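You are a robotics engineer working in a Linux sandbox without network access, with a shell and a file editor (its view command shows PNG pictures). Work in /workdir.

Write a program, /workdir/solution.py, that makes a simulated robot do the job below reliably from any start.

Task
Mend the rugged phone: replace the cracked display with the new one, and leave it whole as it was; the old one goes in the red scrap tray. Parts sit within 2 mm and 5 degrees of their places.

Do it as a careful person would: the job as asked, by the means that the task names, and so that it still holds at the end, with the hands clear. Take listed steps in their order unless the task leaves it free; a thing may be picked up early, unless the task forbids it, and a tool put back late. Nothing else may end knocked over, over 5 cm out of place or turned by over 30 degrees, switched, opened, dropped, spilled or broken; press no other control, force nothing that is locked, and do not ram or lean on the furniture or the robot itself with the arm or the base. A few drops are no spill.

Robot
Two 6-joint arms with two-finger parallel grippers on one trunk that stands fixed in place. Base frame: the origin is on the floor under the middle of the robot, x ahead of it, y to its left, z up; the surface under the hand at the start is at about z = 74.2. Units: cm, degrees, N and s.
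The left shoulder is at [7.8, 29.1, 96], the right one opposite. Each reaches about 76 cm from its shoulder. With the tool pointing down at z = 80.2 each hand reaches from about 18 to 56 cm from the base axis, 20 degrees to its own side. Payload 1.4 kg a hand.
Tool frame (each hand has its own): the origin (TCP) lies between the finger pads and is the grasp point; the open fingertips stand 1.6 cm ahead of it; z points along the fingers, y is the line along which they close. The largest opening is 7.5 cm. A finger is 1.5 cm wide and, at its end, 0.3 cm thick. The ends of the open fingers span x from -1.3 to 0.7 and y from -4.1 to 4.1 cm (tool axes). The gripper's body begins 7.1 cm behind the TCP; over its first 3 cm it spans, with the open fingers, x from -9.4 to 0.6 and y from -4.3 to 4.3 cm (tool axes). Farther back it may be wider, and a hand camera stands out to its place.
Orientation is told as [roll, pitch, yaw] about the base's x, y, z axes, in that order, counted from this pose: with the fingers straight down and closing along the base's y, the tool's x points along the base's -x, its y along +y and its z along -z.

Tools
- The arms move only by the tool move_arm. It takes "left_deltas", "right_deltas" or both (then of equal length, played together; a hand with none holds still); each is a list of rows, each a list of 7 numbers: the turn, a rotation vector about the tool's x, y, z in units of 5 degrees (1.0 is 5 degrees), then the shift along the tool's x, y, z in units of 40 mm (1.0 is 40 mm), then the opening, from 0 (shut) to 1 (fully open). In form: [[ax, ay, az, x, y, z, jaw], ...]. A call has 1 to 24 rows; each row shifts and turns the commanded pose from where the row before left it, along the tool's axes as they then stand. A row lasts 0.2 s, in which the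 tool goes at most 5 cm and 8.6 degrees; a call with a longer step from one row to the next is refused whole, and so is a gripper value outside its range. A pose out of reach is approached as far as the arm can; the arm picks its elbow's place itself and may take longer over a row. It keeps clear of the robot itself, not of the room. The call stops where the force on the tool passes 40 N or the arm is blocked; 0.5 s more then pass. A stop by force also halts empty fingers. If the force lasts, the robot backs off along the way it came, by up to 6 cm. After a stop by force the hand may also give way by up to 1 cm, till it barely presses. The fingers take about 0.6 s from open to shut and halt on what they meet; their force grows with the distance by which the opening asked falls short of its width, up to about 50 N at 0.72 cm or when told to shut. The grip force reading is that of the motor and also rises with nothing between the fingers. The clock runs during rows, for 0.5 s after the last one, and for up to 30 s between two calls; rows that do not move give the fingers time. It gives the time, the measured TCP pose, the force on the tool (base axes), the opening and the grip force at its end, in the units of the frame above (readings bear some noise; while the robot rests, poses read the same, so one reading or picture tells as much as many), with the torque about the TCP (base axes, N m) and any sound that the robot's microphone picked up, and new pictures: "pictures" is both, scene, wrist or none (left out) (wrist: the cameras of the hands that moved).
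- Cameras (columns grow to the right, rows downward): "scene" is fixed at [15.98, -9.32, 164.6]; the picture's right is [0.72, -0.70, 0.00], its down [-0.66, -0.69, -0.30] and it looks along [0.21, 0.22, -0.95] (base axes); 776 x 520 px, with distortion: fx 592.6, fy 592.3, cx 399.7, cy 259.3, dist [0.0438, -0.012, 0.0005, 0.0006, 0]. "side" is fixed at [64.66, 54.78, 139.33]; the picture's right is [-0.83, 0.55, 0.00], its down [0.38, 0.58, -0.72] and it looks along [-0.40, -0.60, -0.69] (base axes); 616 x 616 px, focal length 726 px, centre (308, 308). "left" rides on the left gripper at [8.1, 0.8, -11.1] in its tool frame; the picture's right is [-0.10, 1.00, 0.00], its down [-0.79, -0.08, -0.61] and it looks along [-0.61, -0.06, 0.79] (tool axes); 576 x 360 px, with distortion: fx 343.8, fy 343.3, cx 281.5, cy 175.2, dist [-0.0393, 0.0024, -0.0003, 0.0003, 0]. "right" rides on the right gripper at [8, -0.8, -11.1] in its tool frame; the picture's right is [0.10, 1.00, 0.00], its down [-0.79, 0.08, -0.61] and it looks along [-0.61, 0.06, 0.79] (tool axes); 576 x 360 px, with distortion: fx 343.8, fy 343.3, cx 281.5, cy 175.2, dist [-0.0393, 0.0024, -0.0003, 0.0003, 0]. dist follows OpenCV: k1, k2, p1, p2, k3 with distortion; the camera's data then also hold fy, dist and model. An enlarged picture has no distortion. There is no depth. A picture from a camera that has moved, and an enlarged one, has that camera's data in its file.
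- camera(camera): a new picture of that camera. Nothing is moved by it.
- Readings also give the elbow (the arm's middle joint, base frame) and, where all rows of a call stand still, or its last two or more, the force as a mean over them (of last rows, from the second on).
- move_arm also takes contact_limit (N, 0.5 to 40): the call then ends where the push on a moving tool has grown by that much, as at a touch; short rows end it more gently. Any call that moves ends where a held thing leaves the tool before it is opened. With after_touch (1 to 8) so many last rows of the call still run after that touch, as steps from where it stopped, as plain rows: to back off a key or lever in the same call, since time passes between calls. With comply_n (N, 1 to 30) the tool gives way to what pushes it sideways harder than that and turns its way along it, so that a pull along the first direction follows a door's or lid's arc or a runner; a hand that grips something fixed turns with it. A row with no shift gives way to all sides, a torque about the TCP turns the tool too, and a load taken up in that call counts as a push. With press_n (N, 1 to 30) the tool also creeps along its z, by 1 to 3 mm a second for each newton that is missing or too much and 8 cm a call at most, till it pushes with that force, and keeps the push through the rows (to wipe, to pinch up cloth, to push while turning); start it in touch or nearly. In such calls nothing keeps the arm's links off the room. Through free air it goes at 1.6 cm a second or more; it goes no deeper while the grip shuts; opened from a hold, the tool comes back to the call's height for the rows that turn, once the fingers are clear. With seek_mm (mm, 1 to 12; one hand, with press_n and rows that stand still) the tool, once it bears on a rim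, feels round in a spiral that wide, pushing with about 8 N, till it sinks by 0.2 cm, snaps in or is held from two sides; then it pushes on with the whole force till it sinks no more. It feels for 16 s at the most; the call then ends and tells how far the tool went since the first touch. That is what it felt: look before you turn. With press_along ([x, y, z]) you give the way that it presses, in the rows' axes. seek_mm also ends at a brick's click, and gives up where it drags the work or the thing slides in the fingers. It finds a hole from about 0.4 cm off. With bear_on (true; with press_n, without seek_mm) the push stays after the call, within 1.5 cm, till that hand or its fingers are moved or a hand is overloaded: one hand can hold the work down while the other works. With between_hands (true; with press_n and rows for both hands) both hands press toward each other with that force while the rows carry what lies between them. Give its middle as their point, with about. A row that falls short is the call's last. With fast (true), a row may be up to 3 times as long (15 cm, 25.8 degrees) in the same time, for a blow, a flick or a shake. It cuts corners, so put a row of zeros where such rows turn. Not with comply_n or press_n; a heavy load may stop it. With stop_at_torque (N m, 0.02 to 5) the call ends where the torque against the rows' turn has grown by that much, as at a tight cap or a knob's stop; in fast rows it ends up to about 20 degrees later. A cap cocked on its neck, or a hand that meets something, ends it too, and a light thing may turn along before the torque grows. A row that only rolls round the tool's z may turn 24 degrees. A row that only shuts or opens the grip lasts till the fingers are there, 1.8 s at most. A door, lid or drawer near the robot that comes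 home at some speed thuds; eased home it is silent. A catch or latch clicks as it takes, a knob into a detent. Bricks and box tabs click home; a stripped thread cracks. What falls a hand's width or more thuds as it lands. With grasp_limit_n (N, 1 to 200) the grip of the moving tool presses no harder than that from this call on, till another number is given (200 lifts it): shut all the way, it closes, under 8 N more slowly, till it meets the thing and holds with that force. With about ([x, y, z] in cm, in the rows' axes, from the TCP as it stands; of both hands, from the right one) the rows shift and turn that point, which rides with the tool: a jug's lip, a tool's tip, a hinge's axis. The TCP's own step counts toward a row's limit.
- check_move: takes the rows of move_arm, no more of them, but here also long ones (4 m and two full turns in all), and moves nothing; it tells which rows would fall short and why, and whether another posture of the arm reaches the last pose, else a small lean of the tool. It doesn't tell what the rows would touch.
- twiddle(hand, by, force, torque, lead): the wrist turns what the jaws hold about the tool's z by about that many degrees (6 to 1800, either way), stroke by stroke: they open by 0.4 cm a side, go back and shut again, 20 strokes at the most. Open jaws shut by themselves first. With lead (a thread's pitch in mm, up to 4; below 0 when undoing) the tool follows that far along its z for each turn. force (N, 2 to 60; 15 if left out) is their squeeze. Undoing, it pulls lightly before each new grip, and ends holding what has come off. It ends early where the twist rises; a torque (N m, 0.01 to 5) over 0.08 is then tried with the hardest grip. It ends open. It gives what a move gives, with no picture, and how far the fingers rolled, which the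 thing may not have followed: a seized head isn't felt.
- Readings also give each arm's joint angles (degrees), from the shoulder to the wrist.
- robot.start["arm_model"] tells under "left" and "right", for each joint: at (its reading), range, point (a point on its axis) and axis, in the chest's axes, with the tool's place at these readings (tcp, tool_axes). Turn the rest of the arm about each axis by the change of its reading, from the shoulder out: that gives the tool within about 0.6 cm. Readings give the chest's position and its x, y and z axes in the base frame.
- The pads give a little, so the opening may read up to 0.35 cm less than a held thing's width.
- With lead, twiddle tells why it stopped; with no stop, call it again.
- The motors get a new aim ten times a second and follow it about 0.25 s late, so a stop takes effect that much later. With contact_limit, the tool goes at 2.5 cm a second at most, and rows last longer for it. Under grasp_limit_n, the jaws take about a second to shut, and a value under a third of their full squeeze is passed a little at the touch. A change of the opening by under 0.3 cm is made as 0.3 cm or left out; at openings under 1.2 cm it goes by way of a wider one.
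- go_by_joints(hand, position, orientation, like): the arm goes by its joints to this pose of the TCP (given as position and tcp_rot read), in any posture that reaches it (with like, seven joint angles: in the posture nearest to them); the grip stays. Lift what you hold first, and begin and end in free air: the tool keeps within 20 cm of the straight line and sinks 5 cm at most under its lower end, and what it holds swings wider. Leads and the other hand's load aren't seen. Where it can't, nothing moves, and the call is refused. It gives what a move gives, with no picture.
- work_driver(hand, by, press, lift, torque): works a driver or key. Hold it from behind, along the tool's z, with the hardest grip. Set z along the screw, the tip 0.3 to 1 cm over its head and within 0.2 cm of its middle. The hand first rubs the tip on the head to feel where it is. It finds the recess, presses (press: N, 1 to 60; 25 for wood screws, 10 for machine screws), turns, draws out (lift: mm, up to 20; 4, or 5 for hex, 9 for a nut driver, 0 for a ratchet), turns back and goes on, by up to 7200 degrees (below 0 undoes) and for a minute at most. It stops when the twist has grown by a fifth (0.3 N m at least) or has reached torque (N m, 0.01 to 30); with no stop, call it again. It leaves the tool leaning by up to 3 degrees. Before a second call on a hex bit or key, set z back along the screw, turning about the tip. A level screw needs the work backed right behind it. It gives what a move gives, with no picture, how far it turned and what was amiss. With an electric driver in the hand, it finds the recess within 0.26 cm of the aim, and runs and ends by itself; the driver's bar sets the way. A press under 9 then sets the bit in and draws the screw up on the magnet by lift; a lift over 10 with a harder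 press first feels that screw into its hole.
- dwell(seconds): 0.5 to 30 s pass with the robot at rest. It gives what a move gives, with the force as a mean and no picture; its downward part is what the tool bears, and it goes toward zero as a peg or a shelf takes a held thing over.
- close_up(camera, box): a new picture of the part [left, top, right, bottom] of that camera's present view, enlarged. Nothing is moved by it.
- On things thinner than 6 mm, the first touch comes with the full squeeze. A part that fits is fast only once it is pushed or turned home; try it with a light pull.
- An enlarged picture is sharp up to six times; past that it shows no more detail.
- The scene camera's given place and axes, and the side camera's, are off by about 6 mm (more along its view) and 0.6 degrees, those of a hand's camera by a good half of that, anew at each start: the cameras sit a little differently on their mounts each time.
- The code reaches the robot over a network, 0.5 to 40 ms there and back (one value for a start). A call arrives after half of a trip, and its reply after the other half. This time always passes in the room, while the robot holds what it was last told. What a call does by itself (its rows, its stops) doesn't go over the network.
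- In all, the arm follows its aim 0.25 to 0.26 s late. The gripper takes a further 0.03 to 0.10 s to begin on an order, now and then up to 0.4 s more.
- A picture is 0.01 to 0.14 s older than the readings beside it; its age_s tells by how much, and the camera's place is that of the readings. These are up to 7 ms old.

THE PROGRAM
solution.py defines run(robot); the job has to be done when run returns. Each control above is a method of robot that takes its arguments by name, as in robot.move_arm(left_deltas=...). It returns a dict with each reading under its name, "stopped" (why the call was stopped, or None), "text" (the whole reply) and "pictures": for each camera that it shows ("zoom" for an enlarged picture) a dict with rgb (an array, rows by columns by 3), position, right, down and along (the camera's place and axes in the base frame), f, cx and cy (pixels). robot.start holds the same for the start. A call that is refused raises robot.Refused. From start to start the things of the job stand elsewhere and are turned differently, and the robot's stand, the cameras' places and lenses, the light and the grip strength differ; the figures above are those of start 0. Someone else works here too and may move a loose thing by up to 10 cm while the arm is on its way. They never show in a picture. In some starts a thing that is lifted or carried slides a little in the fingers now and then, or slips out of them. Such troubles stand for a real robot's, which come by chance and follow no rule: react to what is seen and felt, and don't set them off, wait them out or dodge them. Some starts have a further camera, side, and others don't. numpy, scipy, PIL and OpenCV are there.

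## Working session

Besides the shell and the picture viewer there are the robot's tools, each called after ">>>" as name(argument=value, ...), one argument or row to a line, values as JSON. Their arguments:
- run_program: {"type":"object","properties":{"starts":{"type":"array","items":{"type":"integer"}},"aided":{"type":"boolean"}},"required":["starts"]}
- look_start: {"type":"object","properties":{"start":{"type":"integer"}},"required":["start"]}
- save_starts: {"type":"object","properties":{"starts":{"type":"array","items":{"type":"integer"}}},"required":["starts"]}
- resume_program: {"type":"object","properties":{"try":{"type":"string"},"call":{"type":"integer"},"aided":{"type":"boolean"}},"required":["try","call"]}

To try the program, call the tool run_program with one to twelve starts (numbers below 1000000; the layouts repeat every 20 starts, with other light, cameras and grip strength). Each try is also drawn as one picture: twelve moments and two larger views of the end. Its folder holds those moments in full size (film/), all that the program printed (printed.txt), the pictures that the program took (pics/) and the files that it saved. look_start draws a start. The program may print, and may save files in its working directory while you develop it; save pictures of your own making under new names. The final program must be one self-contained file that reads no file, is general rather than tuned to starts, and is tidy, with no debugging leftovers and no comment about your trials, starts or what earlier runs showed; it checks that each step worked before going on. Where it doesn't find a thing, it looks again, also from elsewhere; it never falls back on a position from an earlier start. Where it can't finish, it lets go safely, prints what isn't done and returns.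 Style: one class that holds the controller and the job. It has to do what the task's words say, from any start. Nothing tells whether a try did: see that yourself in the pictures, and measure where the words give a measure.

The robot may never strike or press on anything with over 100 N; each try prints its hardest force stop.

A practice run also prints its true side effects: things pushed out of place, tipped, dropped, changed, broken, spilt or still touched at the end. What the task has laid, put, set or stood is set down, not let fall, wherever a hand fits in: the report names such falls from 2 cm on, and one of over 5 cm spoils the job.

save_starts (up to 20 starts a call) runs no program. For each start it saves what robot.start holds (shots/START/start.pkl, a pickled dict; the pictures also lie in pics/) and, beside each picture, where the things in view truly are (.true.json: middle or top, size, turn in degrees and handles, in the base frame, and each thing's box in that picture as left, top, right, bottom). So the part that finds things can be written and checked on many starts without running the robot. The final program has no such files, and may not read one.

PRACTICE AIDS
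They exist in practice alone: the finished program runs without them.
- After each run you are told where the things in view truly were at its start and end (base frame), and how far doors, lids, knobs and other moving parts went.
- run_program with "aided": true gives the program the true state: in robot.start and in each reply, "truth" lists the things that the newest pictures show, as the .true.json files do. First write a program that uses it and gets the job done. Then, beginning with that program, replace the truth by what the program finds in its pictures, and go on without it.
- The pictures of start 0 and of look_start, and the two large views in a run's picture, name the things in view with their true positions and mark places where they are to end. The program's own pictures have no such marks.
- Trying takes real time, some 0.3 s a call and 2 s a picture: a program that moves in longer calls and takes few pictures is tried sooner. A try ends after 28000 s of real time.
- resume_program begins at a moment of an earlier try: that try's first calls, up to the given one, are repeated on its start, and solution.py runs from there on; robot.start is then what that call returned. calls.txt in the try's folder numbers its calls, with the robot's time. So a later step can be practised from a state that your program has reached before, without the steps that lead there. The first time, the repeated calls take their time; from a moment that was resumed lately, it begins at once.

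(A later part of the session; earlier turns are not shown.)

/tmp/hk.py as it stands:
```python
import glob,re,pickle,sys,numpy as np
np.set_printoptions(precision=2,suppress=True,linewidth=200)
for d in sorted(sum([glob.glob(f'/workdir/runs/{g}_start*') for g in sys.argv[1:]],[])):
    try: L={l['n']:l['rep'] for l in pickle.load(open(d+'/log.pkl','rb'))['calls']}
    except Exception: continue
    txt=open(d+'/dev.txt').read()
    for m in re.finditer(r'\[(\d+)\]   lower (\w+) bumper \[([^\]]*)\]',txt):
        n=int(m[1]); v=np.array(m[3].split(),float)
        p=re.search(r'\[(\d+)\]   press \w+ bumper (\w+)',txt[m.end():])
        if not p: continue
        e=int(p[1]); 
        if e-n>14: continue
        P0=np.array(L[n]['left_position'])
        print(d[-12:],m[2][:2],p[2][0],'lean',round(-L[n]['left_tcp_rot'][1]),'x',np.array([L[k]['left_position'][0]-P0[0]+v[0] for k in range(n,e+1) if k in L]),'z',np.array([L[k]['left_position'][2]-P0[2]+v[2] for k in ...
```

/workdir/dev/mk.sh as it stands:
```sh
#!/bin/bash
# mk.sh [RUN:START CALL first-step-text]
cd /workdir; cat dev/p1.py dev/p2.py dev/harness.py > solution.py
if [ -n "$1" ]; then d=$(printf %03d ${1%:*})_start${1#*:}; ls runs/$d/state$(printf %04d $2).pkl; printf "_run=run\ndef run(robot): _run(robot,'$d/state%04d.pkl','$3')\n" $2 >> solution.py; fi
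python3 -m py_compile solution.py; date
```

>>> resume_program(
  try="061_start119",
  call=534,
  aided=true,
)

```text
start 119: the program ran to its end; ended at 716 s after 104 calls; force stops 0; side effects: none; picture: runs/063_start119/film.png
truly, at the start (base frame, cm): rugged phone body middle [43.0, -0.5, 76.3], turned -90.0 degrees; new display middle [44.5, 12.3, 75.5], turned -101.0 degrees; phone bezel middle [43.0, -0.5, 77.0], turned -90.0 degrees; orange bumper middle [49.7, -0.5, 77.1], turned -90.0 degrees; grey bumper middle [36.4, -0.5, 77.1], turned -90.0 degrees; cracked display middle [43.0, -0.5, 76.8], turned -90.0 degrees; scrap top [43.0, -23.0, 74.6], turned -90.0 degrees; screen rest middle [44.5, 12.3, 74.7], turned -104.0 degrees; red scrap tray middle [43.0, -23.0, 75.4], turned -90.0 degrees; leaflet middle [64.8, -8.1, 87.5], turned -94.0 degrees; purple cloth middle [41.9, -48.2, 75.5], its own corners [[45.0, -41.5, 74.2], [38.8, -46.9, 74.1], [36.2, -58.6, 74.1], [52.6, -47.1, 74.1]], 25% lying open
truly, at the end (base frame, cm): rugged phone body middle [43.0, -0.5, 76.3], turned -90.0 degrees; new display middle [43.0, -0.5, 76.8], turned -90.0 degrees; phone bezel middle [43.0, -0.5, 77.0], turned -90.0 degrees; orange bumper middle [49.7, -0.5, 77.1], turned -90.0 degrees; grey bumper middle [36.4, -0.5, 77.1], turned -90.0 degrees; cracked display middle [43.3, -23.1, 74.8], turned -90.0 degrees; scrap top [43.0, -23.0, 74.6], turned -90.0 degrees; purple cloth middle [41.9, -48.2, 75.5], its own corners [[45.0, -41.5, 74.2], [38.8, -46.9, 74.1], [36.2, -58.6, 74.1], [52.6, -47.1, 74.1]], 25% lying open; red scrap tray middle [43.0, -23.0, 75.4], turned -90.0 degrees; screen rest middle [44.5, 12.3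, 74.7], turned -104.0 degrees
534 orange bumper ok ; 571 grey bumper ok ; 633 ok ; The phone is mended.
calls 638 t 715.9
```

```bash
cd /workdir; grep -v " see " runs/063_start119/dev.txt | cut -c1-170; python3 /tmp/hk.py 063 | sed 's/  */ /g'; dev/mk.sh
```

```text
[534] =====  orange bumper t=616
[548]   grasp orange bumper w=6.32 lean 30 held [ 0.06  0.   -0.04  0.03  0.3  -0.  ]
[550]   measure_hold orange bumper [0.41 0.01 2.31]
[558]   align orange bumper [0.35 0.  ] -> [0.41 0.  ]
[559]   lower orange bumper [0.32 0.06 0.72 0.15 0.25 0.25]
[566] HEARD snap
[567]   press orange bumper True [ 0.29 -0.07 -0.14 -0.54 -0.97 -0.04]
[571]   sits orange bumper True [ 0.16  0.04 -0.   -0.17 -1.58  0.09] [] TRUE [49.6, -0.5, 77.1] [76.4, 77.9] t0
[571] =====  grey bumper t=653
[601]   grasp grey bumper w=6.32 lean 15 held [ 0.06  0.   -0.12  0.16 -0.48  0.  ]
[603]   measure_hold grey bumper [ 0.28 -0.    2.22]
[620]   align grey bumper [-0.35  0.  ] -> [-0.39  0.02]
[621]   lower grey bumper [-0.51  0.1   0.73  0.19  0.47  0.13]
[628] HEARD snap
[629]   press grey bumper True [ 0.07  0.01  0.12  0.2   0.09 -0.27]
[633]   sits grey bumper True [ 0. -0.  0. -0.  0.  0.] [] TRUE [36.4, -0.5, 77.1] [76.4, 77.9] t0
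[633] ===== withdraw t=707
063_start119 or T lean 26 x [ 0.32 0.2 0.2 0.2 0.16 0.1 -0.02 -0.25 0.29] z [ 0.72 0.75 0.06 -0.11 -0.19 -0.32 -0.41 -0.71 -0.16] w 6.48 6.48
063_start119 gr T lean 10 x [-0.51 0.21 0.15 0.1 0.11 0.08 0.09 0.01 0.05] z [ 0.73 0.3 0.2 0.17 0.12 0.05 0. -0.14 0.11] w 6.52 6.52
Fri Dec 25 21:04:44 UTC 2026
```

>>> run_program(
  starts=[120,121,122,123,124,125,126,127,128,129,130,131],
  aided=true,
)

```text
start 120: the program ran to its end; ended at 607 s after 517 calls; force stops 0; side effects: none; picture: runs/064_start120/film.png
truly, at the start (base frame, cm): rugged phone body middle [38.0, 9.5, 76.3], turned -90.0 degrees; new display middle [38.9, 24.8, 75.5], turned -80.0 degrees; phone bezel middle [38.0, 9.5, 77.0], turned -90.0 degrees; orange bumper middle [44.6, 9.5, 77.1], turned -90.0 degrees; grey bumper middle [31.4, 9.5, 77.1], turned -90.0 degrees; cracked display middle [38.0, 9.5, 76.8], turned -90.0 degrees; scrap top [38.0, -13.0, 74.6], turned -90.0 degrees; red scrap tray middle [38.0, -13.0, 75.4], turned -90.0 degrees; screen rest middle [38.9, 24.8, 74.7], turned -83.0 degrees; purple cloth middle [36.8, -38.2, 75.5], its own corners [[40.0, -31.5, 74.2], [33.7, -36.9, 74.1], [31.2, -48.6, 74.1], [47.6, -37.1, 74.1]], 25% lying open; leaflet middle [64.9, 5.1, 87.5], turned -99.0 degrees
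truly, at the end (base frame, cm): rugged phone body middle [38.0, 9.5, 76.3], turned -90.0 degrees; new display middle [38.0, 9.5, 76.8], turned -90.0 degrees; display bracket middle [44.0, 9.5, 76.9], turned -90.0 degrees; phone bezel middle [38.0, 9.5, 77.0], turned -90.0 degrees; orange bumper middle [44.7, 9.5, 77.1], turned -90.0 degrees; grey bumper middle [31.4, 9.5, 77.1], turned -90.0 degrees; cracked display middle [38.6, -13.1, 74.8], turned -90.0 degrees; scrap top [38.0, -13.0, 74.6], turned -90.0 degrees; purple cloth middle [36.8, -38.2, 75.5], its own corners [[40.0, -31.5, 74.2], [33.7, -36.9, 74.1], [31.2, -48.6, 74.1], [47.6, -37.1, 74.1]], 25% lying open; screen rest middle [38.9, 24.8, 74.7], turned -83.0 degrees; red scrap tray middle [38.0, -13.0, 75.4], turned -90.0 degrees
0 ok ; 6 ok ; 10 right ok ; 16 left ok ; 23 ok ; 27 grey bumper ok ; 77 orange bumper ok ; 130 bezel ok ; 186 near bracket ok ; 214 far bracket ok ; 239 cracked display ok ; 284 new display ok ; 323 far bracket ok ; 362 near bracket ok ; 394 bezel ok ; 438 orange bumper ok ; 475 grey bumper ok ; 512 ok ; The phone is mended.
calls 517 t 607.3

start 121: the program ran to its end; ended at 614 s after 529 calls; force stops 0; side effects: none; picture: runs/064_start121/film.png
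truly, at the start (base frame, cm): rugged phone body middle [43.0, -0.5, 76.3], turned -90.0 degrees; new display middle [34.1, 13.3, 75.5], turned -62.0 degrees; phone bezel middle [43.0, -0.5, 77.0], turned -90.0 degrees; orange bumper middle [49.6, -0.5, 77.1], turned -90.0 degrees; grey bumper middle [36.4, -0.5, 77.1], turned -90.0 degrees; cracked display middle [43.0, -0.5, 76.8], turned -90.0 degrees; scrap top [43.0, -23.0, 74.6], turned -90.0 degrees; screen rest middle [34.1, 13.3, 74.7], turned -65.0 degrees; red scrap tray middle [43.0, -23.0, 75.4], turned -90.0 degrees; purple cloth middle [41.8, -48.2, 75.5], its own corners [[45.0, -41.5, 74.2], [38.7, -46.9, 74.1], [36.2, -58.6, 74.1], [52.6, -47.1, 74.1]], 25% lying open; leaflet middle [71.5, 6.6, 87.5], turned -84.0 degrees
truly, at the end (base frame, cm): rugged phone body middle [43.0, -0.5, 76.3], turned -90.0 degrees; new display middle [43.0, -0.5, 76.8], turned -90.0 degrees; display bracket middle [49.0, -0.4, 76.9], turned -90.0 degrees; phone bezel middle [43.0, -0.5, 77.0], turned -90.0 degrees; orange bumper middle [49.7, -0.5, 77.1], turned -90.0 degrees; grey bumper middle [36.4, -0.5, 77.1], turned -90.0 degrees; cracked display middle [43.1, -23.1, 74.8], turned -90.0 degrees; scrap top [43.0, -23.0, 74.6], turned -90.0 degrees; purple cloth middle [41.8, -48.2, 75.5], its own corners [[45.0, -41.5, 74.2], [38.7, -46.9, 74.1], [36.2, -58.6, 74.1], [52.6, -47.1, 74.1]], 25% lying open; red scrap tray middle [43.0, -23.0, 75.4], turned -90.0 degrees; screen rest middle [34.1, 13.3, 74.7], turned -65.0 degrees
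0 ok ; 6 ok ; 10 right ok ; 16 left ok ; 23 ok ; 27 grey bumper ok ; 77 orange bumper ok ; 125 bezel ok ; 180 near bracket ok ; 204 far bracket ok ; 235 cracked display ok ; 270 new display ok ; 309 far bracket ok ; 356 near bracket ok ; 400 bezel ok ; 442 orange bumper ok ; 483 grey bumper ok ; 524 ok ; The phone is mended.
calls 529 t 613.6

start 122: the program ran to its end; ended at 853 s after 676 calls; force stops 0; side effects: none; picture: runs/064_start122/film.png
truly, at the start (base frame, cm): rugged phone body middle [43.0, -0.5, 76.3], turned -90.0 degrees; new display middle [41.8, 19.1, 75.5], turned -70.0 degrees; phone bezel middle [43.0, -0.5, 77.0], turned -90.0 degrees; orange bumper middle [49.6, -0.5, 77.1], turned -90.0 degrees; grey bumper middle [36.4, -0.5, 77.1], turned -90.0 degrees; cracked display middle [43.0, -0.5, 76.8], turned -90.0 degrees; scrap top [43.0, -23.0, 74.6], turned -90.0 degrees; red scrap tray middle [43.0, -23.0, 75.4], turned -90.0 degrees; screen rest middle [41.8, 19.1, 74.7], turned -73.0 degrees; purple cloth middle [41.8, -48.2, 75.5], its own corners [[45.0, -41.5, 74.2], [38.7, -46.9, 74.1], [36.2, -58.6, 74.1], [52.6, -47.1, 74.1]], 25% lying open
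truly, at the end (base frame, cm): rugged phone body middle [43.0, -0.5, 76.3], turned -90.0 degrees; new display middle [43.0, -0.5, 76.8], turned -90.0 degrees; phone bezel middle [43.0, -0.5, 77.0], turned -90.0 degrees; orange bumper middle [49.7, -0.5, 77.1], turned -89.0 degrees; grey bumper middle [36.4, -0.5, 77.1], turned -90.0 degrees; cracked display middle [43.5, -23.0, 74.8], turned -90.0 degrees; scrap top [43.0, -23.0, 74.6], turned -90.0 degrees; purple cloth middle [41.8, -48.2, 75.5], its own corners [[45.0, -41.5, 74.2], [38.7, -46.9, 74.1], [36.2, -58.6, 74.1], [52.6, -47.1, 74.1]], 25% lying open; red scrap tray middle [43.0, -23.0, 75.4], turned -90.0 degrees; screen rest middle [41.8, 19.1, 74.7], turned -73.0 degrees
0 ok ; 6 ok ; 10 right ok ; 16 left ok ; 23 ok ; 27 grey bumper ok ; Trouble: the phone does not look as expected to the left hand.
77 orange bumper ok 1; Trouble: the phone does not look as expected to the right hand.
126 bezel ok 1; 207 near bracket ok ; 241 far bracket ok ; Trouble: stopped in row 2 (right hand): the held thing left the tool; the commanded pose is now the measured one.
265 cracked display ok 1; 341 new display ok ; 380 far bracket ok ; 457 near bracket ok ; 499 bezel ok ; 550 orange bumper ok ; Trouble: the grey bumper does not show clearly in the hand.
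600 grey bumper ok 1; 671 ok ; The phone is mended.
calls 676 t 853.3

start 123: the program ran to its end; ended at 662 s after 542 calls; force stops 0; side effects: none; picture: runs/064_start123/film.png
truly, at the start (base frame, cm): rugged phone body middle [38.0, 9.5, 76.3], turned -90.0 degrees; new display middle [29.5, 27.3, 75.5], turned -50.0 degrees; phone bezel middle [38.0, 9.5, 77.0], turned -90.0 degrees; orange bumper middle [44.6, 9.5, 77.1], turned -90.0 degrees; grey bumper middle [31.4, 9.5, 77.1], turned -90.0 degrees; cracked display middle [38.0, 9.5, 76.8], turned -90.0 degrees; scrap top [38.0, -13.0, 74.6], turned -90.0 degrees; screen rest middle [29.5, 27.3, 74.7], turned -53.0 degrees; red scrap tray middle [38.0, -13.0, 75.4], turned -90.0 degrees; leaflet middle [60.0, 18.1, 87.5], turned -88.0 degrees; purple cloth middle [36.8, -38.2, 75.5], its own corners [[40.0, -31.5, 74.2], [33.7, -36.9, 74.1], [31.2, -48.6, 74.1], [47.6, -37.1, 74.1]], 25% lying open
truly, at the end (base frame, cm): rugged phone body middle [38.0, 9.5, 76.3], turned -90.0 degrees; new display middle [38.0, 9.5, 76.8], turned -90.0 degrees; display bracket middle [44.0, 9.5, 76.9], turned -90.0 degrees; phone bezel middle [38.0, 9.5, 77.0], turned -90.0 degrees; orange bumper middle [44.6, 9.5, 77.1], turned -90.0 degrees; grey bumper middle [31.3, 9.5, 77.1], turned -90.0 degrees; cracked display middle [37.1, -13.5, 74.8], turned -90.0 degrees; scrap top [38.0, -13.0, 74.6], turned -90.0 degrees; purple cloth middle [36.8, -38.2, 75.5], its own corners [[40.0, -31.5, 74.2], [33.7, -36.9, 74.1], [31.2, -48.6, 74.1], [47.6, -37.1, 74.1]], 25% lying open; screen rest middle [29.5, 27.3, 74.7], turned -53.0 degrees; red scrap tray middle [38.0, -13.0,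 75.4], turned -90.0 degrees; leaflet middle [60.1, 18.1, 87.5], turned -88.0 degrees
0 ok ; 6 ok ; 10 right ok ; 16 left ok ; 23 ok ; 31 grey bumper ok ; 81 orange bumper ok ; 128 bezel ok ; 183 near bracket ok ; 210 far bracket ok ; 235 cracked display ok ; 269 new display ok ; 309 far bracket ok ; 373 near bracket ok ; 410 bezel ok ; 454 orange bumper ok ; 501 grey bumper ok ; 537 ok ; The phone is mended.
calls 542 t 661.7

start 124: the program ran to its end; ended at 702 s after 591 calls; force stops 0; side effects: none; picture: runs/064_start124/film.png
truly, at the start (base frame, cm): rugged phone body middle [38.0, 9.5, 76.3], turned -90.0 degrees; new display middle [48.1, 22.3, 75.5], turned -112.0 degrees; phone bezel middle [38.0, 9.5, 77.0], turned -90.0 degrees; orange bumper middle [44.6, 9.5, 77.1], turned -90.0 degrees; grey bumper middle [31.4, 9.5, 77.1], turned -90.0 degrees; cracked display middle [38.0, 9.5, 76.8], turned -90.0 degrees; scrap top [38.0, -13.0, 74.6], turned -90.0 degrees; red scrap tray middle [38.0, -13.0, 75.4], turned -90.0 degrees; screen rest middle [48.1, 22.3, 74.7], turned -115.0 degrees; purple cloth middle [36.8, -38.2, 75.5], its own corners [[40.0, -31.5, 74.2], [33.7, -36.9, 74.1], [31.2, -48.6, 74.1], [47.6, -37.1, 74.1]], 25% lying open; leaflet middle [67.4, 7.5, 87.5], turned -87.0 degrees
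truly, at the end (base frame, cm): rugged phone body middle [38.0, 9.5, 76.3], turned -90.0 degrees; new display middle [38.0, 9.4, 76.8], turned -90.0 degrees; display bracket middle [44.0, 9.5, 76.9], turned -90.0 degrees; display bracket middle [32.0, 9.5, 76.9], turned -90.0 degrees; phone bezel middle [38.0, 9.5, 77.0], turned -90.0 degrees; orange bumper middle [44.7, 9.5, 77.1], turned -90.0 degrees; grey bumper middle [31.4, 9.5, 77.1], turned -90.0 degrees; cracked display middle [37.8, -13.1, 74.8], turned -91.0 degrees; scrap top [38.0, -13.0, 74.6], turned -90.0 degrees; purple cloth middle [36.8, -38.2, 75.5], its own corners [[40.0, -31.5, 74.2], [33.7, -36.9, 74.1], [31.2, -48.6, 74.1], [47.6, -37.1, 74.1]], 25% lying open; red scrap tray middle [38.0, -13.0, 75.4], turned -90.0 degrees; screen rest middle [48.1, 22.3, 74.7], turned -115.0 degrees
0 ok ; 6 ok ; 10 right ok ; 16 left ok ; 23 ok ; 31 grey bumper ok ; 83 orange bumper ok ; Trouble: stopped in row 1 (left hand): the held thing left the tool; the commanded pose is now the measured one.
133 bezel ok 1; 215 near bracket ok ; 241 far bracket ok ; 269 cracked display ok ; 305 new display ok ; 364 far bracket ok ; 425 near bracket ok ; 463 bezel ok ; 508 orange bumper ok ; 547 grey bumper ok ; 586 ok ; The phone is mended.
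calls 591 t 701.6

start 125: the program ran to its end; ended at 674 s after 549 calls; force stops 0; side effects: none; picture: runs/064_start125/film.png
truly, at the start (base frame, cm): rugged phone body middle [38.0, 9.5, 76.3], turned -90.0 degrees; new display middle [41.6, 26.4, 75.5], turned -97.0 degrees; phone bezel middle [38.0, 9.5, 77.0], turned -90.0 degrees; orange bumper middle [44.6, 9.5, 77.1], turned -90.0 degrees; grey bumper middle [31.4, 9.5, 77.1], turned -90.0 degrees; cracked display middle [38.0, 9.5, 76.8], turned -90.0 degrees; scrap top [38.0, -13.0, 74.6], turned -90.0 degrees; red scrap tray middle [38.0, -13.0, 75.4], turned -90.0 degrees; screen rest middle [41.6, 26.4, 74.7], turned -100.0 degrees; purple cloth middle [36.8, -38.2, 75.5], its own corners [[40.0, -31.5, 74.2], [33.7, -36.9, 74.1], [31.2, -48.6, 74.1], [47.6, -37.1, 74.1]], 25% lying open; leaflet middle [61.2, 7.4, 87.5], turned -85.0 degrees
truly, at the end (base frame, cm): rugged phone body middle [38.0, 9.5, 76.3], turned -90.0 degrees; new display middle [38.1, 9.5, 76.8], turned -90.0 degrees; display bracket middle [44.1, 9.5, 76.9], turned -90.0 degrees; display bracket middle [32.0, 9.6, 76.9], turned -90.0 degrees; phone bezel middle [38.0, 9.5, 77.0], turned -90.0 degrees; orange bumper middle [44.7, 9.5, 77.1], turned -90.0 degrees; grey bumper middle [31.4, 9.5, 77.1], turned -91.0 degrees; cracked display middle [37.7, -13.1, 74.8], turned -90.0 degrees; scrap top [38.0, -13.0, 74.6], turned -90.0 degrees; purple cloth middle [36.8, -38.2, 75.5], its own corners [[40.0, -31.5, 74.2], [33.7, -36.9, 74.1], [31.2, -48.6, 74.1], [47.6, -37.1, 74.1]], 25% lying open; screen rest middle [41.6, 26.4, 74.7], turned -100.0 degrees; red scrap tray middle [38.0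, -13.0, 75.4], turned -90.0 degrees
0 ok ; 6 ok ; 10 right ok ; 17 left ok ; 24 ok ; 32 grey bumper ok ; 84 orange bumper ok ; 133 bezel ok ; 186 near bracket ok ; 211 far bracket ok ; 236 cracked display ok ; 280 new display ok ; 326 far bracket ok ; 380 near bracket ok ; 419 bezel ok ; 464 orange bumper ok ; 508 grey bumper ok ; 544 ok ; The phone is mended.
calls 549 t 674.3

start 126: the program ran to its end; ended at 632 s after 519 calls; force stops 0; side effects: none; picture: runs/064_start126/film.png
truly, at the start (base frame, cm): rugged phone body middle [38.0, 9.5, 76.3], turned -90.0 degrees; new display middle [26.9, 19.9, 75.5], turned -70.0 degrees; phone bezel middle [38.0, 9.5, 77.0], turned -90.0 degrees; orange bumper middle [44.6, 9.5, 77.1], turned -90.0 degrees; grey bumper middle [31.3, 9.5, 77.1], turned -90.0 degrees; cracked display middle [38.0, 9.5, 76.8], turned -90.0 degrees; scrap top [38.0, -13.0, 74.6], turned -90.0 degrees; red scrap tray middle [38.0, -13.0, 75.4], turned -90.0 degrees; screen rest middle [26.9, 19.9, 74.7], turned -73.0 degrees; purple cloth middle [36.8, -38.2, 75.5], its own corners [[40.0, -31.5, 74.2], [33.8, -36.9, 74.1], [31.2, -48.6, 74.1], [47.6, -37.1, 74.1]], 25% lying open; leaflet middle [63.8, 4.9, 87.5], turned -89.0 degrees
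truly, at the end (base frame, cm): rugged phone body middle [38.0, 9.5, 76.3], turned -90.0 degrees; new display middle [38.0, 9.5, 76.8], turned -90.0 degrees; display bracket middle [44.0, 9.5, 76.9], turned -90.0 degrees; phone bezel middle [38.0, 9.5, 77.0], turned -90.0 degrees; orange bumper middle [44.7, 9.5, 77.1], turned -90.0 degrees; grey bumper middle [31.4, 9.5, 77.1], turned -90.0 degrees; cracked display middle [38.0, -13.2, 74.8], turned -90.0 degrees; scrap top [38.0, -13.0, 74.6], turned -90.0 degrees; purple cloth middle [36.8, -38.2, 75.5], its own corners [[40.0, -31.5, 74.2], [33.8, -36.9, 74.1], [31.2, -48.6, 74.1], [47.6, -37.1, 74.1]], 25% lying open; screen rest middle [26.9, 19.9, 74.7], turned -73.0 degrees; red scrap tray middle [38.0, -13.0, 75.4], turned -90.0 degrees
0 ok ; 6 ok ; 10 right ok ; 16 left ok ; 23 ok ; 31 grey bumper ok ; 88 orange bumper ok ; 135 bezel ok ; 190 near bracket ok ; 215 far bracket ok ; 240 cracked display ok ; 276 new display ok ; 313 far bracket ok ; 356 near bracket ok ; 390 bezel ok ; 432 orange bumper ok ; 471 grey bumper ok ; 514 ok ; The phone is mended.
calls 519 t 631.6

start 127: the program ran to its end; ended at 500 s after 310 calls; force stops 0; side effects: none; picture: runs/064_start127/film.png
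truly, at the start (base frame, cm): rugged phone body middle [48.0, 4.5, 76.3], turned -90.0 degrees; new display middle [45.5, 20.0, 75.5], turned -59.0 degrees; phone bezel middle [48.0, 4.5, 77.0], turned -90.0 degrees; orange bumper middle [54.6, 4.5, 77.1], turned -90.0 degrees; grey bumper middle [41.3, 4.5, 77.1], turned -90.0 degrees; cracked display middle [48.0, 4.5, 76.8], turned -90.0 degrees; scrap top [48.0, -18.0, 74.6], turned -90.0 degrees; red scrap tray middle [48.0, -18.0, 75.4], turned -90.0 degrees
truly, at the end (base frame, cm): rugged phone body middle [48.0, 4.5, 76.3], turned -90.0 degrees; new display middle [45.5, 20.0, 75.5], turned -59.0 degrees; display bracket middle [54.0, 4.5, 76.9], turned -89.0 degrees; display bracket middle [34.6, 14.3, 74.4], turned -90.0 degrees; phone bezel middle [41.5, -6.3, 74.5], turned -90.0 degrees; orange bumper middle [54.6, 27.7, 74.9], turned -89.0 degrees; grey bumper middle [34.7, 25.0, 74.9], turned -89.0 degrees; cracked display middle [48.1, 4.5, 76.8], turned -90.0 degrees; scrap top [48.0, -18.0, 74.6], turned -90.0 degrees; purple cloth middle [46.9, -43.2, 75.5], its own corners [[50.0, -36.5, 74.2], [43.8, -41.9, 74.1], [41.2, -53.6, 74.1], [57.6, -42.1, 74.1]], 25% lying open; red scrap tray middle [48.0, -18.0, 75.4], turned -90.0 degrees
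0 ok ; 6 ok ; 10 right ok ; 16 left ok ; 23 ok ; 31 grey bumper ok ; 84 orange bumper ok ; 140 bezel ok ; 191 near bracket ok ; Trouble: stopped in row 4 (left hand): the held thing left the tool; the commanded pose is now the measured one.
Trouble: the far bracket is out of reach.
Trouble: the far bracket is out of reach.
Trouble: the far bracket is out of reach.
Trouble: the far bracket is out of reach.
Trouble: the far bracket is out of reach.
Trouble: the far bracket is out of reach.
Trouble: the far bracket is out of reach.
Trouble: the far bracket is out of reach.
217 far bracket FAILED 8; 308 ok ; Not done: take off the far bracket, lay the cracked display in the tray, fit the new display, fit the far bracket, fit the near bracket, fit the bezel, fit the orange bumper, fit the grey bumper.
calls 310 t 499.7

start 128: the program ran to its end; ended at 617 s after 349 calls; force stops 0; side effects: none; picture: runs/064_start128/film.png
truly, at the start (base frame, cm): rugged phone body middle [38.0, 14.5, 76.3], turned -90.0 degrees; new display middle [39.9, 35.7, 75.5], turned -52.0 degrees; phone bezel middle [38.0, 14.5, 77.0], turned -90.0 degrees; orange bumper middle [44.6, 14.5, 77.1], turned -90.0 degrees; grey bumper middle [31.3, 14.5, 77.1], turned -90.0 degrees; cracked display middle [38.0, 14.5, 76.8], turned -90.0 degrees; scrap top [38.0, -8.0, 74.6], turned -90.0 degrees; red scrap tray middle [38.0, -8.0, 75.4], turned -90.0 degrees; leaflet middle [63.0, 27.2, 87.5], turned -97.0 degrees; purple cloth middle [36.8, -33.2, 75.5], its own corners [[40.0, -26.5, 74.2], [33.8, -31.9, 74.1], [31.2, -43.6, 74.1], [47.6, -32.1, 74.1]], 25% lying open
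truly, at the end (base frame, cm): rugged phone body middle [38.0, 14.5, 76.3], turned -90.0 degrees; new display middle [39.9, 35.7, 75.5], turned -52.0 degrees; display bracket middle [44.0, 14.5, 76.9], turned -90.0 degrees; phone bezel middle [38.0, 14.5, 77.0], turned -90.0 degrees; orange bumper middle [41.1, 26.0, 74.9], turned -90.0 degrees; grey bumper middle [31.8, 25.3, 74.9], turned -90.0 degrees; cracked display middle [38.1, 14.6, 76.8], turned -90.0 degrees; scrap top [38.0, -8.0, 74.6], turned -90.0 degrees; purple cloth middle [36.8, -33.2, 75.5], its own corners [[40.0, -26.5, 74.2], [33.8, -31.9, 74.1], [31.2, -43.6, 74.1], [47.6, -32.1, 74.1]], 25% lying open; red scrap tray middle [38.0, -8.0, 75.4], turned -90.0 degrees; leaflet middle [63.0, 27.2, 87.5], turned -97.0 degrees
0 ok ; 6 ok ; 10 right ok ; 16 left ok ; 23 ok ; 27 grey bumper ok ; 78 orange bumper ok ; Trouble: a pose was out of reach of the left arm.
Trouble: a pose was out of reach of the left arm.
Trouble: a pose was out of reach of the left arm.
Trouble: a pose was out of reach of the left arm.
Trouble: a pose was out of reach of the left arm.
Trouble: a pose was out of reach of the left arm.
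Trouble: a pose was out of reach of the left arm.
Trouble: a pose was out of reach of the left arm.
Trouble: a pose was out of reach of the left arm.
131 bezel FAILED 8; 344 ok ; Not done: take off the bezel, take off the near bracket, take off the far bracket, lay the cracked display in the tray, fit the new display, fit the far bracket, fit the near bracket, fit the bezel, fit the orange bumper, fit the grey bumper.
calls 349 t 617.2

start 129: the program ran to its end; ended at 791 s after 716 calls; force stops 0; side effects: none; picture: runs/064_start129/film.png
truly, at the start (base frame, cm): rugged phone body middle [38.0, 14.5, 76.3], turned -90.0 degrees; new display middle [35.7, 26.8, 75.5], turned -117.0 degrees; phone bezel middle [38.0, 14.5, 77.0], turned -90.0 degrees; orange bumper middle [44.6, 14.5, 77.1], turned -90.0 degrees; grey bumper middle [31.3, 14.5, 77.1], turned -90.0 degrees; cracked display middle [38.0, 14.5, 76.8], turned -90.0 degrees; scrap top [38.0, -8.0, 74.6], turned -90.0 degrees; screen rest middle [35.7, 26.8, 74.7], turned -120.0 degrees; red scrap tray middle [38.0, -8.0, 75.4], turned -90.0 degrees; leaflet middle [59.9, 18.3, 87.5], turned -87.0 degrees; purple cloth middle [36.8, -33.2, 75.5], its own corners [[40.0, -26.5, 74.2], [33.8, -31.9, 74.1], [31.2, -43.6, 74.1], [47.6, -32.1, 74.1]], 25% lying open
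truly, at the end (base frame, cm): rugged phone body middle [38.0, 14.5, 76.3], turned -90.0 degrees; new display middle [38.0, 14.5, 76.8], turned -90.0 degrees; phone bezel middle [38.0, 14.5, 77.0], turned -90.0 degrees; orange bumper middle [44.6, 14.5, 77.1], turned -91.0 degrees; grey bumper middle [31.3, 14.5, 77.1], turned -90.0 degrees; cracked display middle [39.0, -7.9, 74.8], turned -90.0 degrees; scrap top [38.0, -8.0, 74.6], turned -90.0 degrees; purple cloth middle [36.8, -33.2, 75.5], its own corners [[40.0, -26.5, 74.2], [33.8, -31.9, 74.1], [31.2, -43.6, 74.1], [47.6, -32.1, 74.1]], 25% lying open; screen rest middle [35.7, 26.9, 74.7], turned -120.0 degrees; red scrap tray middle [38.0, -8.0, 75.4], turned -90.0 degrees; leaflet middle [60.1, 18.2, 87.5], turned -87.0 degrees
0 ok ; 6 ok ; 10 right ok ; 16 left ok ; 23 ok ; 31 grey bumper ok ; 83 orange bumper ok ; 138 bezel ok ; 199 near bracket ok ; 224 far bracket ok ; 248 cracked display ok ; Trouble: the new display does not go into its seat.
274 new display ok 1; 480 far bracket ok ; 525 near bracket ok ; 569 bezel ok ; 627 orange bumper ok ; 668 grey bumper ok ; 711 ok ; The phone is mended.
calls 716 t 790.6

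start 130: the program ran to its end; ended at 634 s after 535 calls; force stops 0; side effects: none; picture: runs/064_start130/film.png
truly, at the start (base frame, cm): rugged phone body middle [43.0, 4.5, 76.3], turned -90.0 degrees; new display middle [46.6, 19.2, 75.5], turned -111.0 degrees; phone bezel middle [43.0, 4.5, 77.0], turned -90.0 degrees; orange bumper middle [49.6, 4.5, 77.1], turned -90.0 degrees; grey bumper middle [36.4, 4.5, 77.1], turned -90.0 degrees; cracked display middle [43.0, 4.5, 76.8], turned -90.0 degrees; scrap top [43.0, -18.0, 74.6], turned -90.0 degrees; red scrap tray middle [43.0, -18.0, 75.4], turned -90.0 degrees; screen rest middle [46.6, 19.2, 74.7], turned -114.0 degrees; purple cloth middle [41.8, -43.2, 75.5], its own corners [[45.0, -36.5, 74.2], [38.7, -41.9, 74.1], [36.2, -53.6, 74.1], [52.6, -42.1, 74.1]], 25% lying open; leaflet middle [71.8, -4.6, 87.5], turned -73.0 degrees
truly, at the end (base frame, cm): rugged phone body middle [43.0, 4.5, 76.3], turned -90.0 degrees; new display middle [43.0, 4.5, 76.8], turned -90.0 degrees; display bracket middle [49.0, 4.5, 76.9], turned -90.0 degrees; phone bezel middle [43.0, 4.5, 77.0], turned -90.0 degrees; orange bumper middle [49.7, 4.5, 77.1], turned -89.0 degrees; grey bumper middle [36.4, 4.5, 77.1], turned -90.0 degrees; cracked display middle [43.0, -18.1, 74.8], turned -90.0 degrees; scrap top [43.0, -18.0, 74.6], turned -90.0 degrees; purple cloth middle [41.8, -43.2, 75.5], its own corners [[45.0, -36.5, 74.2], [38.7, -41.9, 74.1], [36.2, -53.6, 74.1], [52.6, -42.1, 74.1]], 25% lying open; red scrap tray middle [43.0, -18.0, 75.4], turned -90.0 degrees; screen rest middle [46.6, 19.2, 74.7], turned -114.0 degrees
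0 ok ; 6 ok ; 10 right ok ; 16 left ok ; 23 ok ; 27 grey bumper ok ; 78 orange bumper ok ; Trouble: a pose was out of reach of the right arm.
138 bezel ok 1; 195 near bracket ok ; 220 far bracket ok ; 245 cracked display ok ; 284 new display ok ; 323 far bracket ok ; 364 near bracket ok ; 400 bezel ok ; 446 orange bumper ok ; 490 grey bumper ok ; 530 ok ; The phone is mended.
calls 535 t 634.1

start 131: the program ran to its end; ended at 716 s after 605 calls; force stops 0; side effects: none; picture: runs/064_start131/film.png
truly, at the start (base frame, cm): rugged phone body middle [43.0, 9.5, 76.3], turned -90.0 degrees; new display middle [51.0, 28.5, 75.5], turned -51.0 degrees; phone bezel middle [43.0, 9.5, 77.0], turned -90.0 degrees; orange bumper middle [49.6, 9.5, 77.1], turned -90.0 degrees; grey bumper middle [36.3, 9.5, 77.1], turned -90.0 degrees; cracked display middle [43.0, 9.5, 76.8], turned -90.0 degrees; scrap top [43.0, -13.0, 74.6], turned -90.0 degrees; red scrap tray middle [43.0, -13.0, 75.4], turned -90.0 degrees; screen rest middle [51.0, 28.5, 74.7], turned -54.0 degrees; leaflet middle [66.0, -3.3, 87.5], turned -97.0 degrees; purple cloth middle [41.8, -38.2, 75.5], its own corners [[45.0, -31.5, 74.2], [38.8, -36.9, 74.1], [36.2, -48.6, 74.1], [52.6, -37.1, 74.1]], 25% lying open
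truly, at the end (base frame, cm): rugged phone body middle [43.0, 9.5, 76.3], turned -90.0 degrees; new display middle [43.1, 9.6, 76.8], turned -90.0 degrees; phone bezel middle [43.0, 9.5, 77.0], turned -91.0 degrees; orange bumper middle [49.7, 9.5, 77.1], turned -90.0 degrees; grey bumper middle [36.4, 9.5, 77.1], turned -90.0 degrees; cracked display middle [42.9, -12.9, 74.8], turned -90.0 degrees; scrap top [43.1, -13.0, 74.6], turned -90.0 degrees; purple cloth middle [41.8, -38.2, 75.5], its own corners [[45.0, -31.5, 74.2], [38.8, -36.9, 74.1], [36.2, -48.6, 74.1], [52.6, -37.1, 74.1]], 25% lying open; red scrap tray middle [43.1, -13.0, 75.4], turned -90.0 degrees; screen rest middle [51.0, 28.5, 74.7], turned -54.0 degrees
0 ok ; 6 ok ; 10 right ok ; 16 left ok ; 23 ok ; 27 grey bumper ok ; 76 orange bumper ok ; 127 bezel ok ; 182 near bracket ok ; 208 far bracket ok ; Trouble: stopped in row 4 (right hand): the held thing left the tool; the commanded pose is now the measured one.
237 cracked display ok 1; 306 new display ok ; 344 far bracket ok ; 389 near bracket ok ; 425 bezel ok ; 471 orange bumper ok ; Trouble: the grey bumper was not where it had been.
521 grey bumper ok 1; 600 ok ; The phone is mended.
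calls 605 t 716.0
```

```bash
cd /workdir; echo == 127; awk -F'[][]' '$2>=217 && $2<=256' runs/064_start127/dev.txt | cut -c1-260; echo == 128; awk -F'[][]' '$2>=131 && $2<=205' runs/064_start128/dev.txt | cut -c1-260
```

```text
== 127
[217]    see l near br s1.3 1.00 near [ 0.07  0.01  0.02  0.   -0.02 -0.18]
[217]   lay near bracket [34.2  16.   74.2   0.41] -> [34.09 16.1  74.22  0.25]
[217] =====  far bracket t=343
[222]    see l fixture s2 0.93 slack[-0.25 -0.07 -0.01 -0.14 -0.21 -0.22] far b[-0.07 -0.03  0.03 -0.04 -0.11  0.35]
[222]    see l far bra s0 0.98
[224]    see l fixture s0.6 0.91 slack[ 0.06  0.    0.02  0.07  0.04 -0.05] far b[-0.02  0.   -0.   -0.03 -0.05  0.19]
[224]    see l far bra s0 0.93
[229]    see l fixture s0 0.94 slack[-0.03  0.02 -0.01  0.02 -0.12 -0.  ] far b[ 0.01 -0.01  0.01  0.01 -0.11  0.  ]
[229]    see l far bra s0 0.96
[231]   grip w=4.76
[234]    see l fixture s0 0.94 slack[-0.18  0.04 -0.14  0.01 -0.06 -0.09] far b[ 0.01  0.01 -0.   -0.   -0.1   0.04]
[234]    see l far bra s0 0.94
[238]   grasp far bracket w=4.29 lean 25 held [ 0.03  0.   -0.07  0.49 -0.11  0.  ]
[239] STOPPED stopped in row 4 (left hand): the held thing left the tool; the commanded pose is now the measured one
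[241] TROUBLE in command stopped in row 4 (left hand): the held thing left the tool; the commanded pose is now the measured one
[241]   lose far bracket [53.8   6.1  76.75  1.4 ]
[248]    TRUTH far bracket [54.0, 4.5, 76.9] yaw -89.0 tilt 0
[248]    TRUTH far bracket [34.6, 14.3, 74.4] yaw -90.0 tilt 0
[248]    see s far bra s1.5 0.24 far b[ 0.33 -0.05 -0.11  0.17  0.28  0.94]
[248]    see s far bra s1.5 0.22 far b[ 1.23 -0.09 -0.35  0.07  0.19  0.95]
[248]    see s far bra s1.5 0.24 far b[ 1.23 -0.09 -0.35  0.07  0.19  0.95]
[248]    see s far bra s1.5 0.24 far b[ 0.33 -0.05 -0.11  0.17  0.28  0.94]
[248]    see s far bra s1.5 0.22 far b[ 1.23 -0.09 -0.35  0.07  0.19  0.95]
[248]    see s far bra s1.5 0.24 far b[ 1.23 -0.09 -0.35  0.07  0.19  0.95]
[248]    see s far bra s1.5 0.24 far b[ 0.33 -0.05 -0.11  0.17  0.28  0.94]
[248]    see s far bra s1.5 0.22 far b[ 1.23 -0.09 -0.35  0.07  0.19  0.95]
[248]    see s far bra s1.5 0.24 far b[ 1.23 -0.09 -0.35  0.07  0.19  0.95]
[248]    see s far bra s1.5 0.26 far b[-0.06 -0.03 -0.04  0.93  0.45  7.57]
[248]    see s far bra s1.5 0.19 far b[ 0.75  0.05 -0.34 -2.06 -1.2  -3.21]
[248]    see s far bra s1.5 0.25 far b[ 1.5   0.05 -0.23  0.92  0.29  7.17]
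[248]    see s far bra s1.5 0.25 far b[-0.11 -0.55  0.03 -0.65 -0.02 -6.1 ]
[248]    see s far bra s1.5 0.24 far b[ 0.33 -0.73 -0.1  -0.69 -0.16 -5.46]
[248]    see s far bra s1.5 0.15 far b[ 1.24 -0.77 -0.3   0.48  0.16  2.25]
[249]    TRUTH far bracket [54.0, 4.5, 76.9] yaw -89.0 tilt 0
[249]    TRUTH far bracket [34.6, 14.3, 74.4] yaw -90.0 tilt 0
[249]    see s far bra s1.5 0.23 far b[ 0.36 -0.19 -0.19  0.11 -0.28  0.87]
[249]    see s far bra s1.5 0.37 far b[ 0.23 -0.06  0.    1.61  0.05  0.57]
[249]    see s far bra s1.5 0.20 far b[ 1.28  0.   -0.31  0.12  0.21  0.92]
[249]    see s far bra s1.5 0.23 far b[ 0.36 -0.19 -0.19  0.11 -0.28  0.87]
[249]    see s far bra s1.5 0.37 far b[ 0.23 -0.06  0.    1.61  0.05  0.57]
[249]    see s far bra s1.5 0.20 far b[ 1.28  0.   -0.31  0.12  0.21  0.92]
[249]    see s far bra s1.5 0.23 far b[ 0.36 -0.19 -0.19  0.11 -0.28  0.87]
[249]    see s far bra s1.5 0.37 far b[ 0.23 -0.06  0.    1.61  0.05  0.57]
[249]    see s far bra s1.5 0.20 far b[ 1.28  0.   -0.31  0.12  0.21  0.92]
[249]    see s far bra s1.5 0.28 far b[-0.02  0.04  0.07  1.14  2.57  7.61]
[249]    see s far bra s1.5 0.30 far b[ 0.45 -0.34 -0.57  0.77  2.09  4.88]
[249]    see s far bra s1.5 0.23 far b[ 1.53 -0.   -0.31  0.82  0.27  7.2 ]
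[249]    see s far bra s1.5 0.24 far b[ 0.52  0.51 -0.12 -1.17  0.19 -5.45]
[249]    see s far bra s1.5 0.25 far b[ 0.3  -0.28 -0.02 -0.93  0.06 -5.47]
[249]    see s far bra s1.5 0.30 far b[-0.04  1.1  -0.01 -1.28 -0.33 -5.86]
[250]    TRUTH far bracket [54.0, 4.5, 76.9] yaw -89.0 tilt 0
[250]    TRUTH far bracket [34.6, 14.3, 74.4] yaw -90.0 tilt 0
[250]    see s far bra s1.5 0.91 far b[-0.04  0.15 -0.25 -1.62 -3.56  0.69]
[251]    TRUTH far bracket [54.0, 4.5, 76.9] yaw -89.0 tilt 0
[251]    TRUTH far bracket [34.6, 14.3, 74.4] yaw -90.0 tilt 0
[251]    see s far bra s1.5 0.08 far b[-0.19  0.06  0.    0.05 -0.42  0.79]
[251]    see s far bra s1.5 0.27 far b[ 1.06 -0.9   0.06  3.   -1.8   0.93]
[251]    see s far bra s1.5 0.35 far b[ 1.06 -0.88 -0.    2.89 -0.42  1.06]
[251]    see s far bra s1.5 0.11 far b[-0.17  0.1  -0.08  0.05 -0.07 -0.08]
[251]    see s far bra s1.5 0.26 far b[ 0.97 -0.86 -0.09  2.96 -0.55  2.65]
[251]    see s far bra s1.5 0.29 far b[ 0.98 -0.87 -0.18  1.4   0.2   2.59]
[251]    see s far bra s1.5 0.08 far b[-0.02 -0.03 -0.01  0.27  0.35  1.25]
[251]    see s far bra s1.5 0.33 far b[ 1.08 -0.84 -0.56 -1.05  0.25 -0.09]
[251]    see s far bra s1.5 0.35 far b[ 1.03 -0.86 -0.42  0.25  0.01  3.1 ]
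[251]    see s far bra s1.5 0.16 far b[-1.37 -0.23  0.15  0.61 -0.76  0.3 ]
[251]    see s far bra s1.5 0.25 far b[-1.94 -0.54  0.18 -1.38 -5.79 -0.64]
[251]    see s far bra s1.5 0.30 far b[-1.66 -0.28 -0.29 -7.61 -3.3   2.76]
[251]    see s far bra s1.5 0.07 far b[ 0.42 -1.13  0.19  0.47  0.01  5.03]
[251]    see s far bra s1.5 0.28 far b[-0.3  -0.78  0.47 -1.36 -0.21  2.23]
[251]    see s far bra s1.5 0.34 far b[-0.3  -0.78  0.47 -1.11  0.65  2.13]
[252]    TRUTH far bracket [54.0, 4.5, 76.9] yaw -89.0 tilt 0
[252]    TRUTH far bracket [34.6, 14.3, 74.4] yaw -90.0 tilt 0
[252]    see s far bra s1.5 0.03 far b[-0.57  0.01  0.04  0.02 -0.1   1.64]
[252]    see s far bra s1.5 0.48 far b[-0.42  0.99 -0.96  0.23 -2.69  0.18]
[252]    see s far bra s1.5 0.10 far b[-0.06  0.1   0.03 -0.06 -0.02 -0.1 ]
[252]    see s far bra s1.5 0.03 far b[-0.57  0.01  0.04  0.02 -0.1   1.64]
[252]    see s far bra s1.5 0.48 far b[-0.42  0.99 -0.96  0.23 -2.69  0.18]
[252]    see s far bra s1.5 0.10 far b[-0.06  0.1   0.03 -0.06 -0.02 -0.1 ]
[252]    see s far bra s1.5 0.03 far b[-0.57  0.01  0.04  0.02 -0.1   1.64]
[252]    see s far bra s1.5 0.48 far b[-0.42  0.99 -0.96  0.23 -2.69  0.18]
[252]    see s far bra s1.5 0.10 far b[-0.06  0.1   0.03 -0.06 -0.02 -0.1 ]
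[252]    see s far bra s1.5 0.28 far b[-0.36  0.63  0.28  0.63 -0.13  1.15]
[252]    see s far bra s1.5 0.46 far b[-0.39  0.12 -0.4  -1.85  2.6   1.13]
[252]    see s far bra s1.5 0.51 far b[-0.35  0.39  0.25 -0.07 -1.51  1.23]
[252]    see s far bra s1.5 0.30 far b[-0.36  0.6  -0.3  -0.09  0.25 -0.93]
[252]    see s far bra s1.5 0.63 far b[-0.4   0.29 -0.74 -1.81  1.67 -0.62]
[252]    see s far bra s1.5 0.80 far b[-0.36  0.35 -0.48 -0.7  -2.79 -0.75]
[252]   seek far bracket [53.5   6.01 77.75  0.54] tilt [27.34 -2.12]
[252] TROUBLE in take the far bracket is out of reach
[256]    TRUTH far bracket [54.0, 4.5, 76.9] yaw -89.0 tilt 0
[256]    TRUTH far bracket [34.6, 14.3, 74.4] yaw -90.0 tilt 0
[256]    see s far bra s1.5 0.24 far b[ 1.23 -0.09 -0.33 -0.64  0.4   1.11]
[256]    see s far bra s1.5 0.22 far b[ 1.23 -0.09 -0.35  0.07  0.19  0.97]
[256]    see s far bra s1.5 0.24 far b[ 1.23 -0.09 -0.35  0.07  0.19  0.96]
[256]    see s far bra s1.5 0.24 far b[ 1.23 -0.09 -0.33 -0.64  0.4   1.11]
[256]    see s far bra s1.5 0.22 far b[ 1.23 -0.09 -0.35  0.07  0.19  0.97]
[256]    see s far bra s1.5 0.24 far b[ 1.23 -0.09 -0.35  0.07  0.19  0.96]
[256]    see s far bra s1.5 0.24 far b[ 1.23 -0.09 -0.33 -0.64  0.4   1.11]
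[256]    see s far bra s1.5 0.22 far b[ 1.23 -0.09 -0.35  0.07  0.19  0.97]
[256]    see s far bra s1.5 0.24 far b[ 1.23 -0.09 -0.35  0.07  0.19  0.96]
[256]    see s far bra s1.5 0.26 far b[-0.06 -0.03 -0.04  0.94  0.67  7.56]
[256]    see s far bra s1.5 0.18 far b[ 0.75  0.06 -0.34 -2.01 -1.19 -3.43]
[256]    see s far bra s1.5 0.25 far b[ 1.5   0.05 -0.23  0.91  0.29  7.18]
[256]    see s far bra s1.5 0.21 far b[ 0.52  0.06 -0.39 -0.65  0.16 -5.49]
[256]    see s far bra s1.5 0.23 far b[ 0.34 -0.73 -0.08 -0.61 -0.18 -5.49]
[256]    see s far bra s1.5 0.14 far b[ 1.24 -0.77 -0.32  0.37  0.12  2.27]
== 128
[131]    see l orange  s1.3 1.00 orang[ 0.03  0.02 -0.07 -0.03  0.07 -0.15]
[131]   lay orange bumper [43.2  25.6  74.2  -0.46] -> [42.73 25.75 74.13 -0.34]
[131] =====  bezel t=210
[137] CHECK right hand would fall short: row 2, 3, 4 (row 2: joint 6 at its end (1 is at the shoulder); short by 7.1 cm and 20.0 degrees; no clear posture reaches the last pose from here)
[137]   plan_pull bezel at -6.5 lean 31 hold -0.5 strength 12.9 q [39. 69. 56. 32. 48. 44.] apart 1.8
[139]    see r fixture s6 0.97 slack[ 1.71  0.36  0.19 -0.13  1.38  2.66]
[141]    see r fixture s1.2 0.95 slack[ 0.21  0.16 -0.02  0.36 -0.4  -0.02]
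[149]    see l fixture s2 0.95 slack[ 0.24 -0.05  0.51 -0.48  0.01  0.59]
[149]    see l bezel s0 0.98
[151]    see l fixture s0.6 0.95 slack[-0.05  0.11  0.05 -0.3  -0.17 -0.29]
[151]    see l bezel s0 0.98
[158] REACH as the arm can: row 1 (row 1: the arm would meet the robot's body; short by 0.7 cm and 2.0 degrees)
[160] TROUBLE in command a pose was out of reach of the left arm
[169] CHECK right hand would fall short: row 2, 3, 4 (row 2: joint 6 at its end (1 is at the shoulder); short by 10.7 cm and 28.0 degrees; no clear posture reaches the last pose from here)
[169]   plan_pull bezel at -6.5 lean 31 hold 0.3 strength 13.0 q [40. 68. 57. 34. 55. 46.] apart 1.3
[171]    see r fixture s6 0.96 slack[1.75 0.34 0.04 0.16 1.27 2.48]
[173]    see r fixture s1.2 0.94 slack[ 0.17  0.16 -0.08  0.1  -0.58 -0.02]
[180]    see l fixture s2 0.95 slack[ 0.07 -0.11 -0.05  0.44  0.19  0.29]
[180]    see l bezel s0 0.98
[181] REACH as the arm can: row 1 (row 1: the arm would meet the robot's body; short by 0.6 cm and 1.0 degrees)
[183] TROUBLE in command a pose was out of reach of the left arm
[192] CHECK right hand would fall short: row 2, 3, 4 (row 2: joint 6 at its end (1 is at the shoulder); short by 10.3 cm and 28.0 degrees; no clear posture reaches the last pose from here)
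[192]   plan_pull bezel at -6.5 lean 31 hold 0.0 strength 12.9 q [39. 68. 57. 32. 52. 47.] apart 1.3
[194]    see r fixture s6 0.98 slack[1.77 0.39 0.06 0.11 1.2  2.59]
[196]    see r fixture s1.2 0.93 slack[ 0.18  0.11 -0.01  0.2  -0.4  -0.15]
[203]    see l fixture s2 0.95 slack[-0.02  0.   -0.01  0.01  0.03 -0.02]
[203]    see l bezel s0 0.98
[204] REACH as the arm can: row 1 (row 1: the arm would meet the robot's body; short by 0.5 cm and 1.0 degrees)
```

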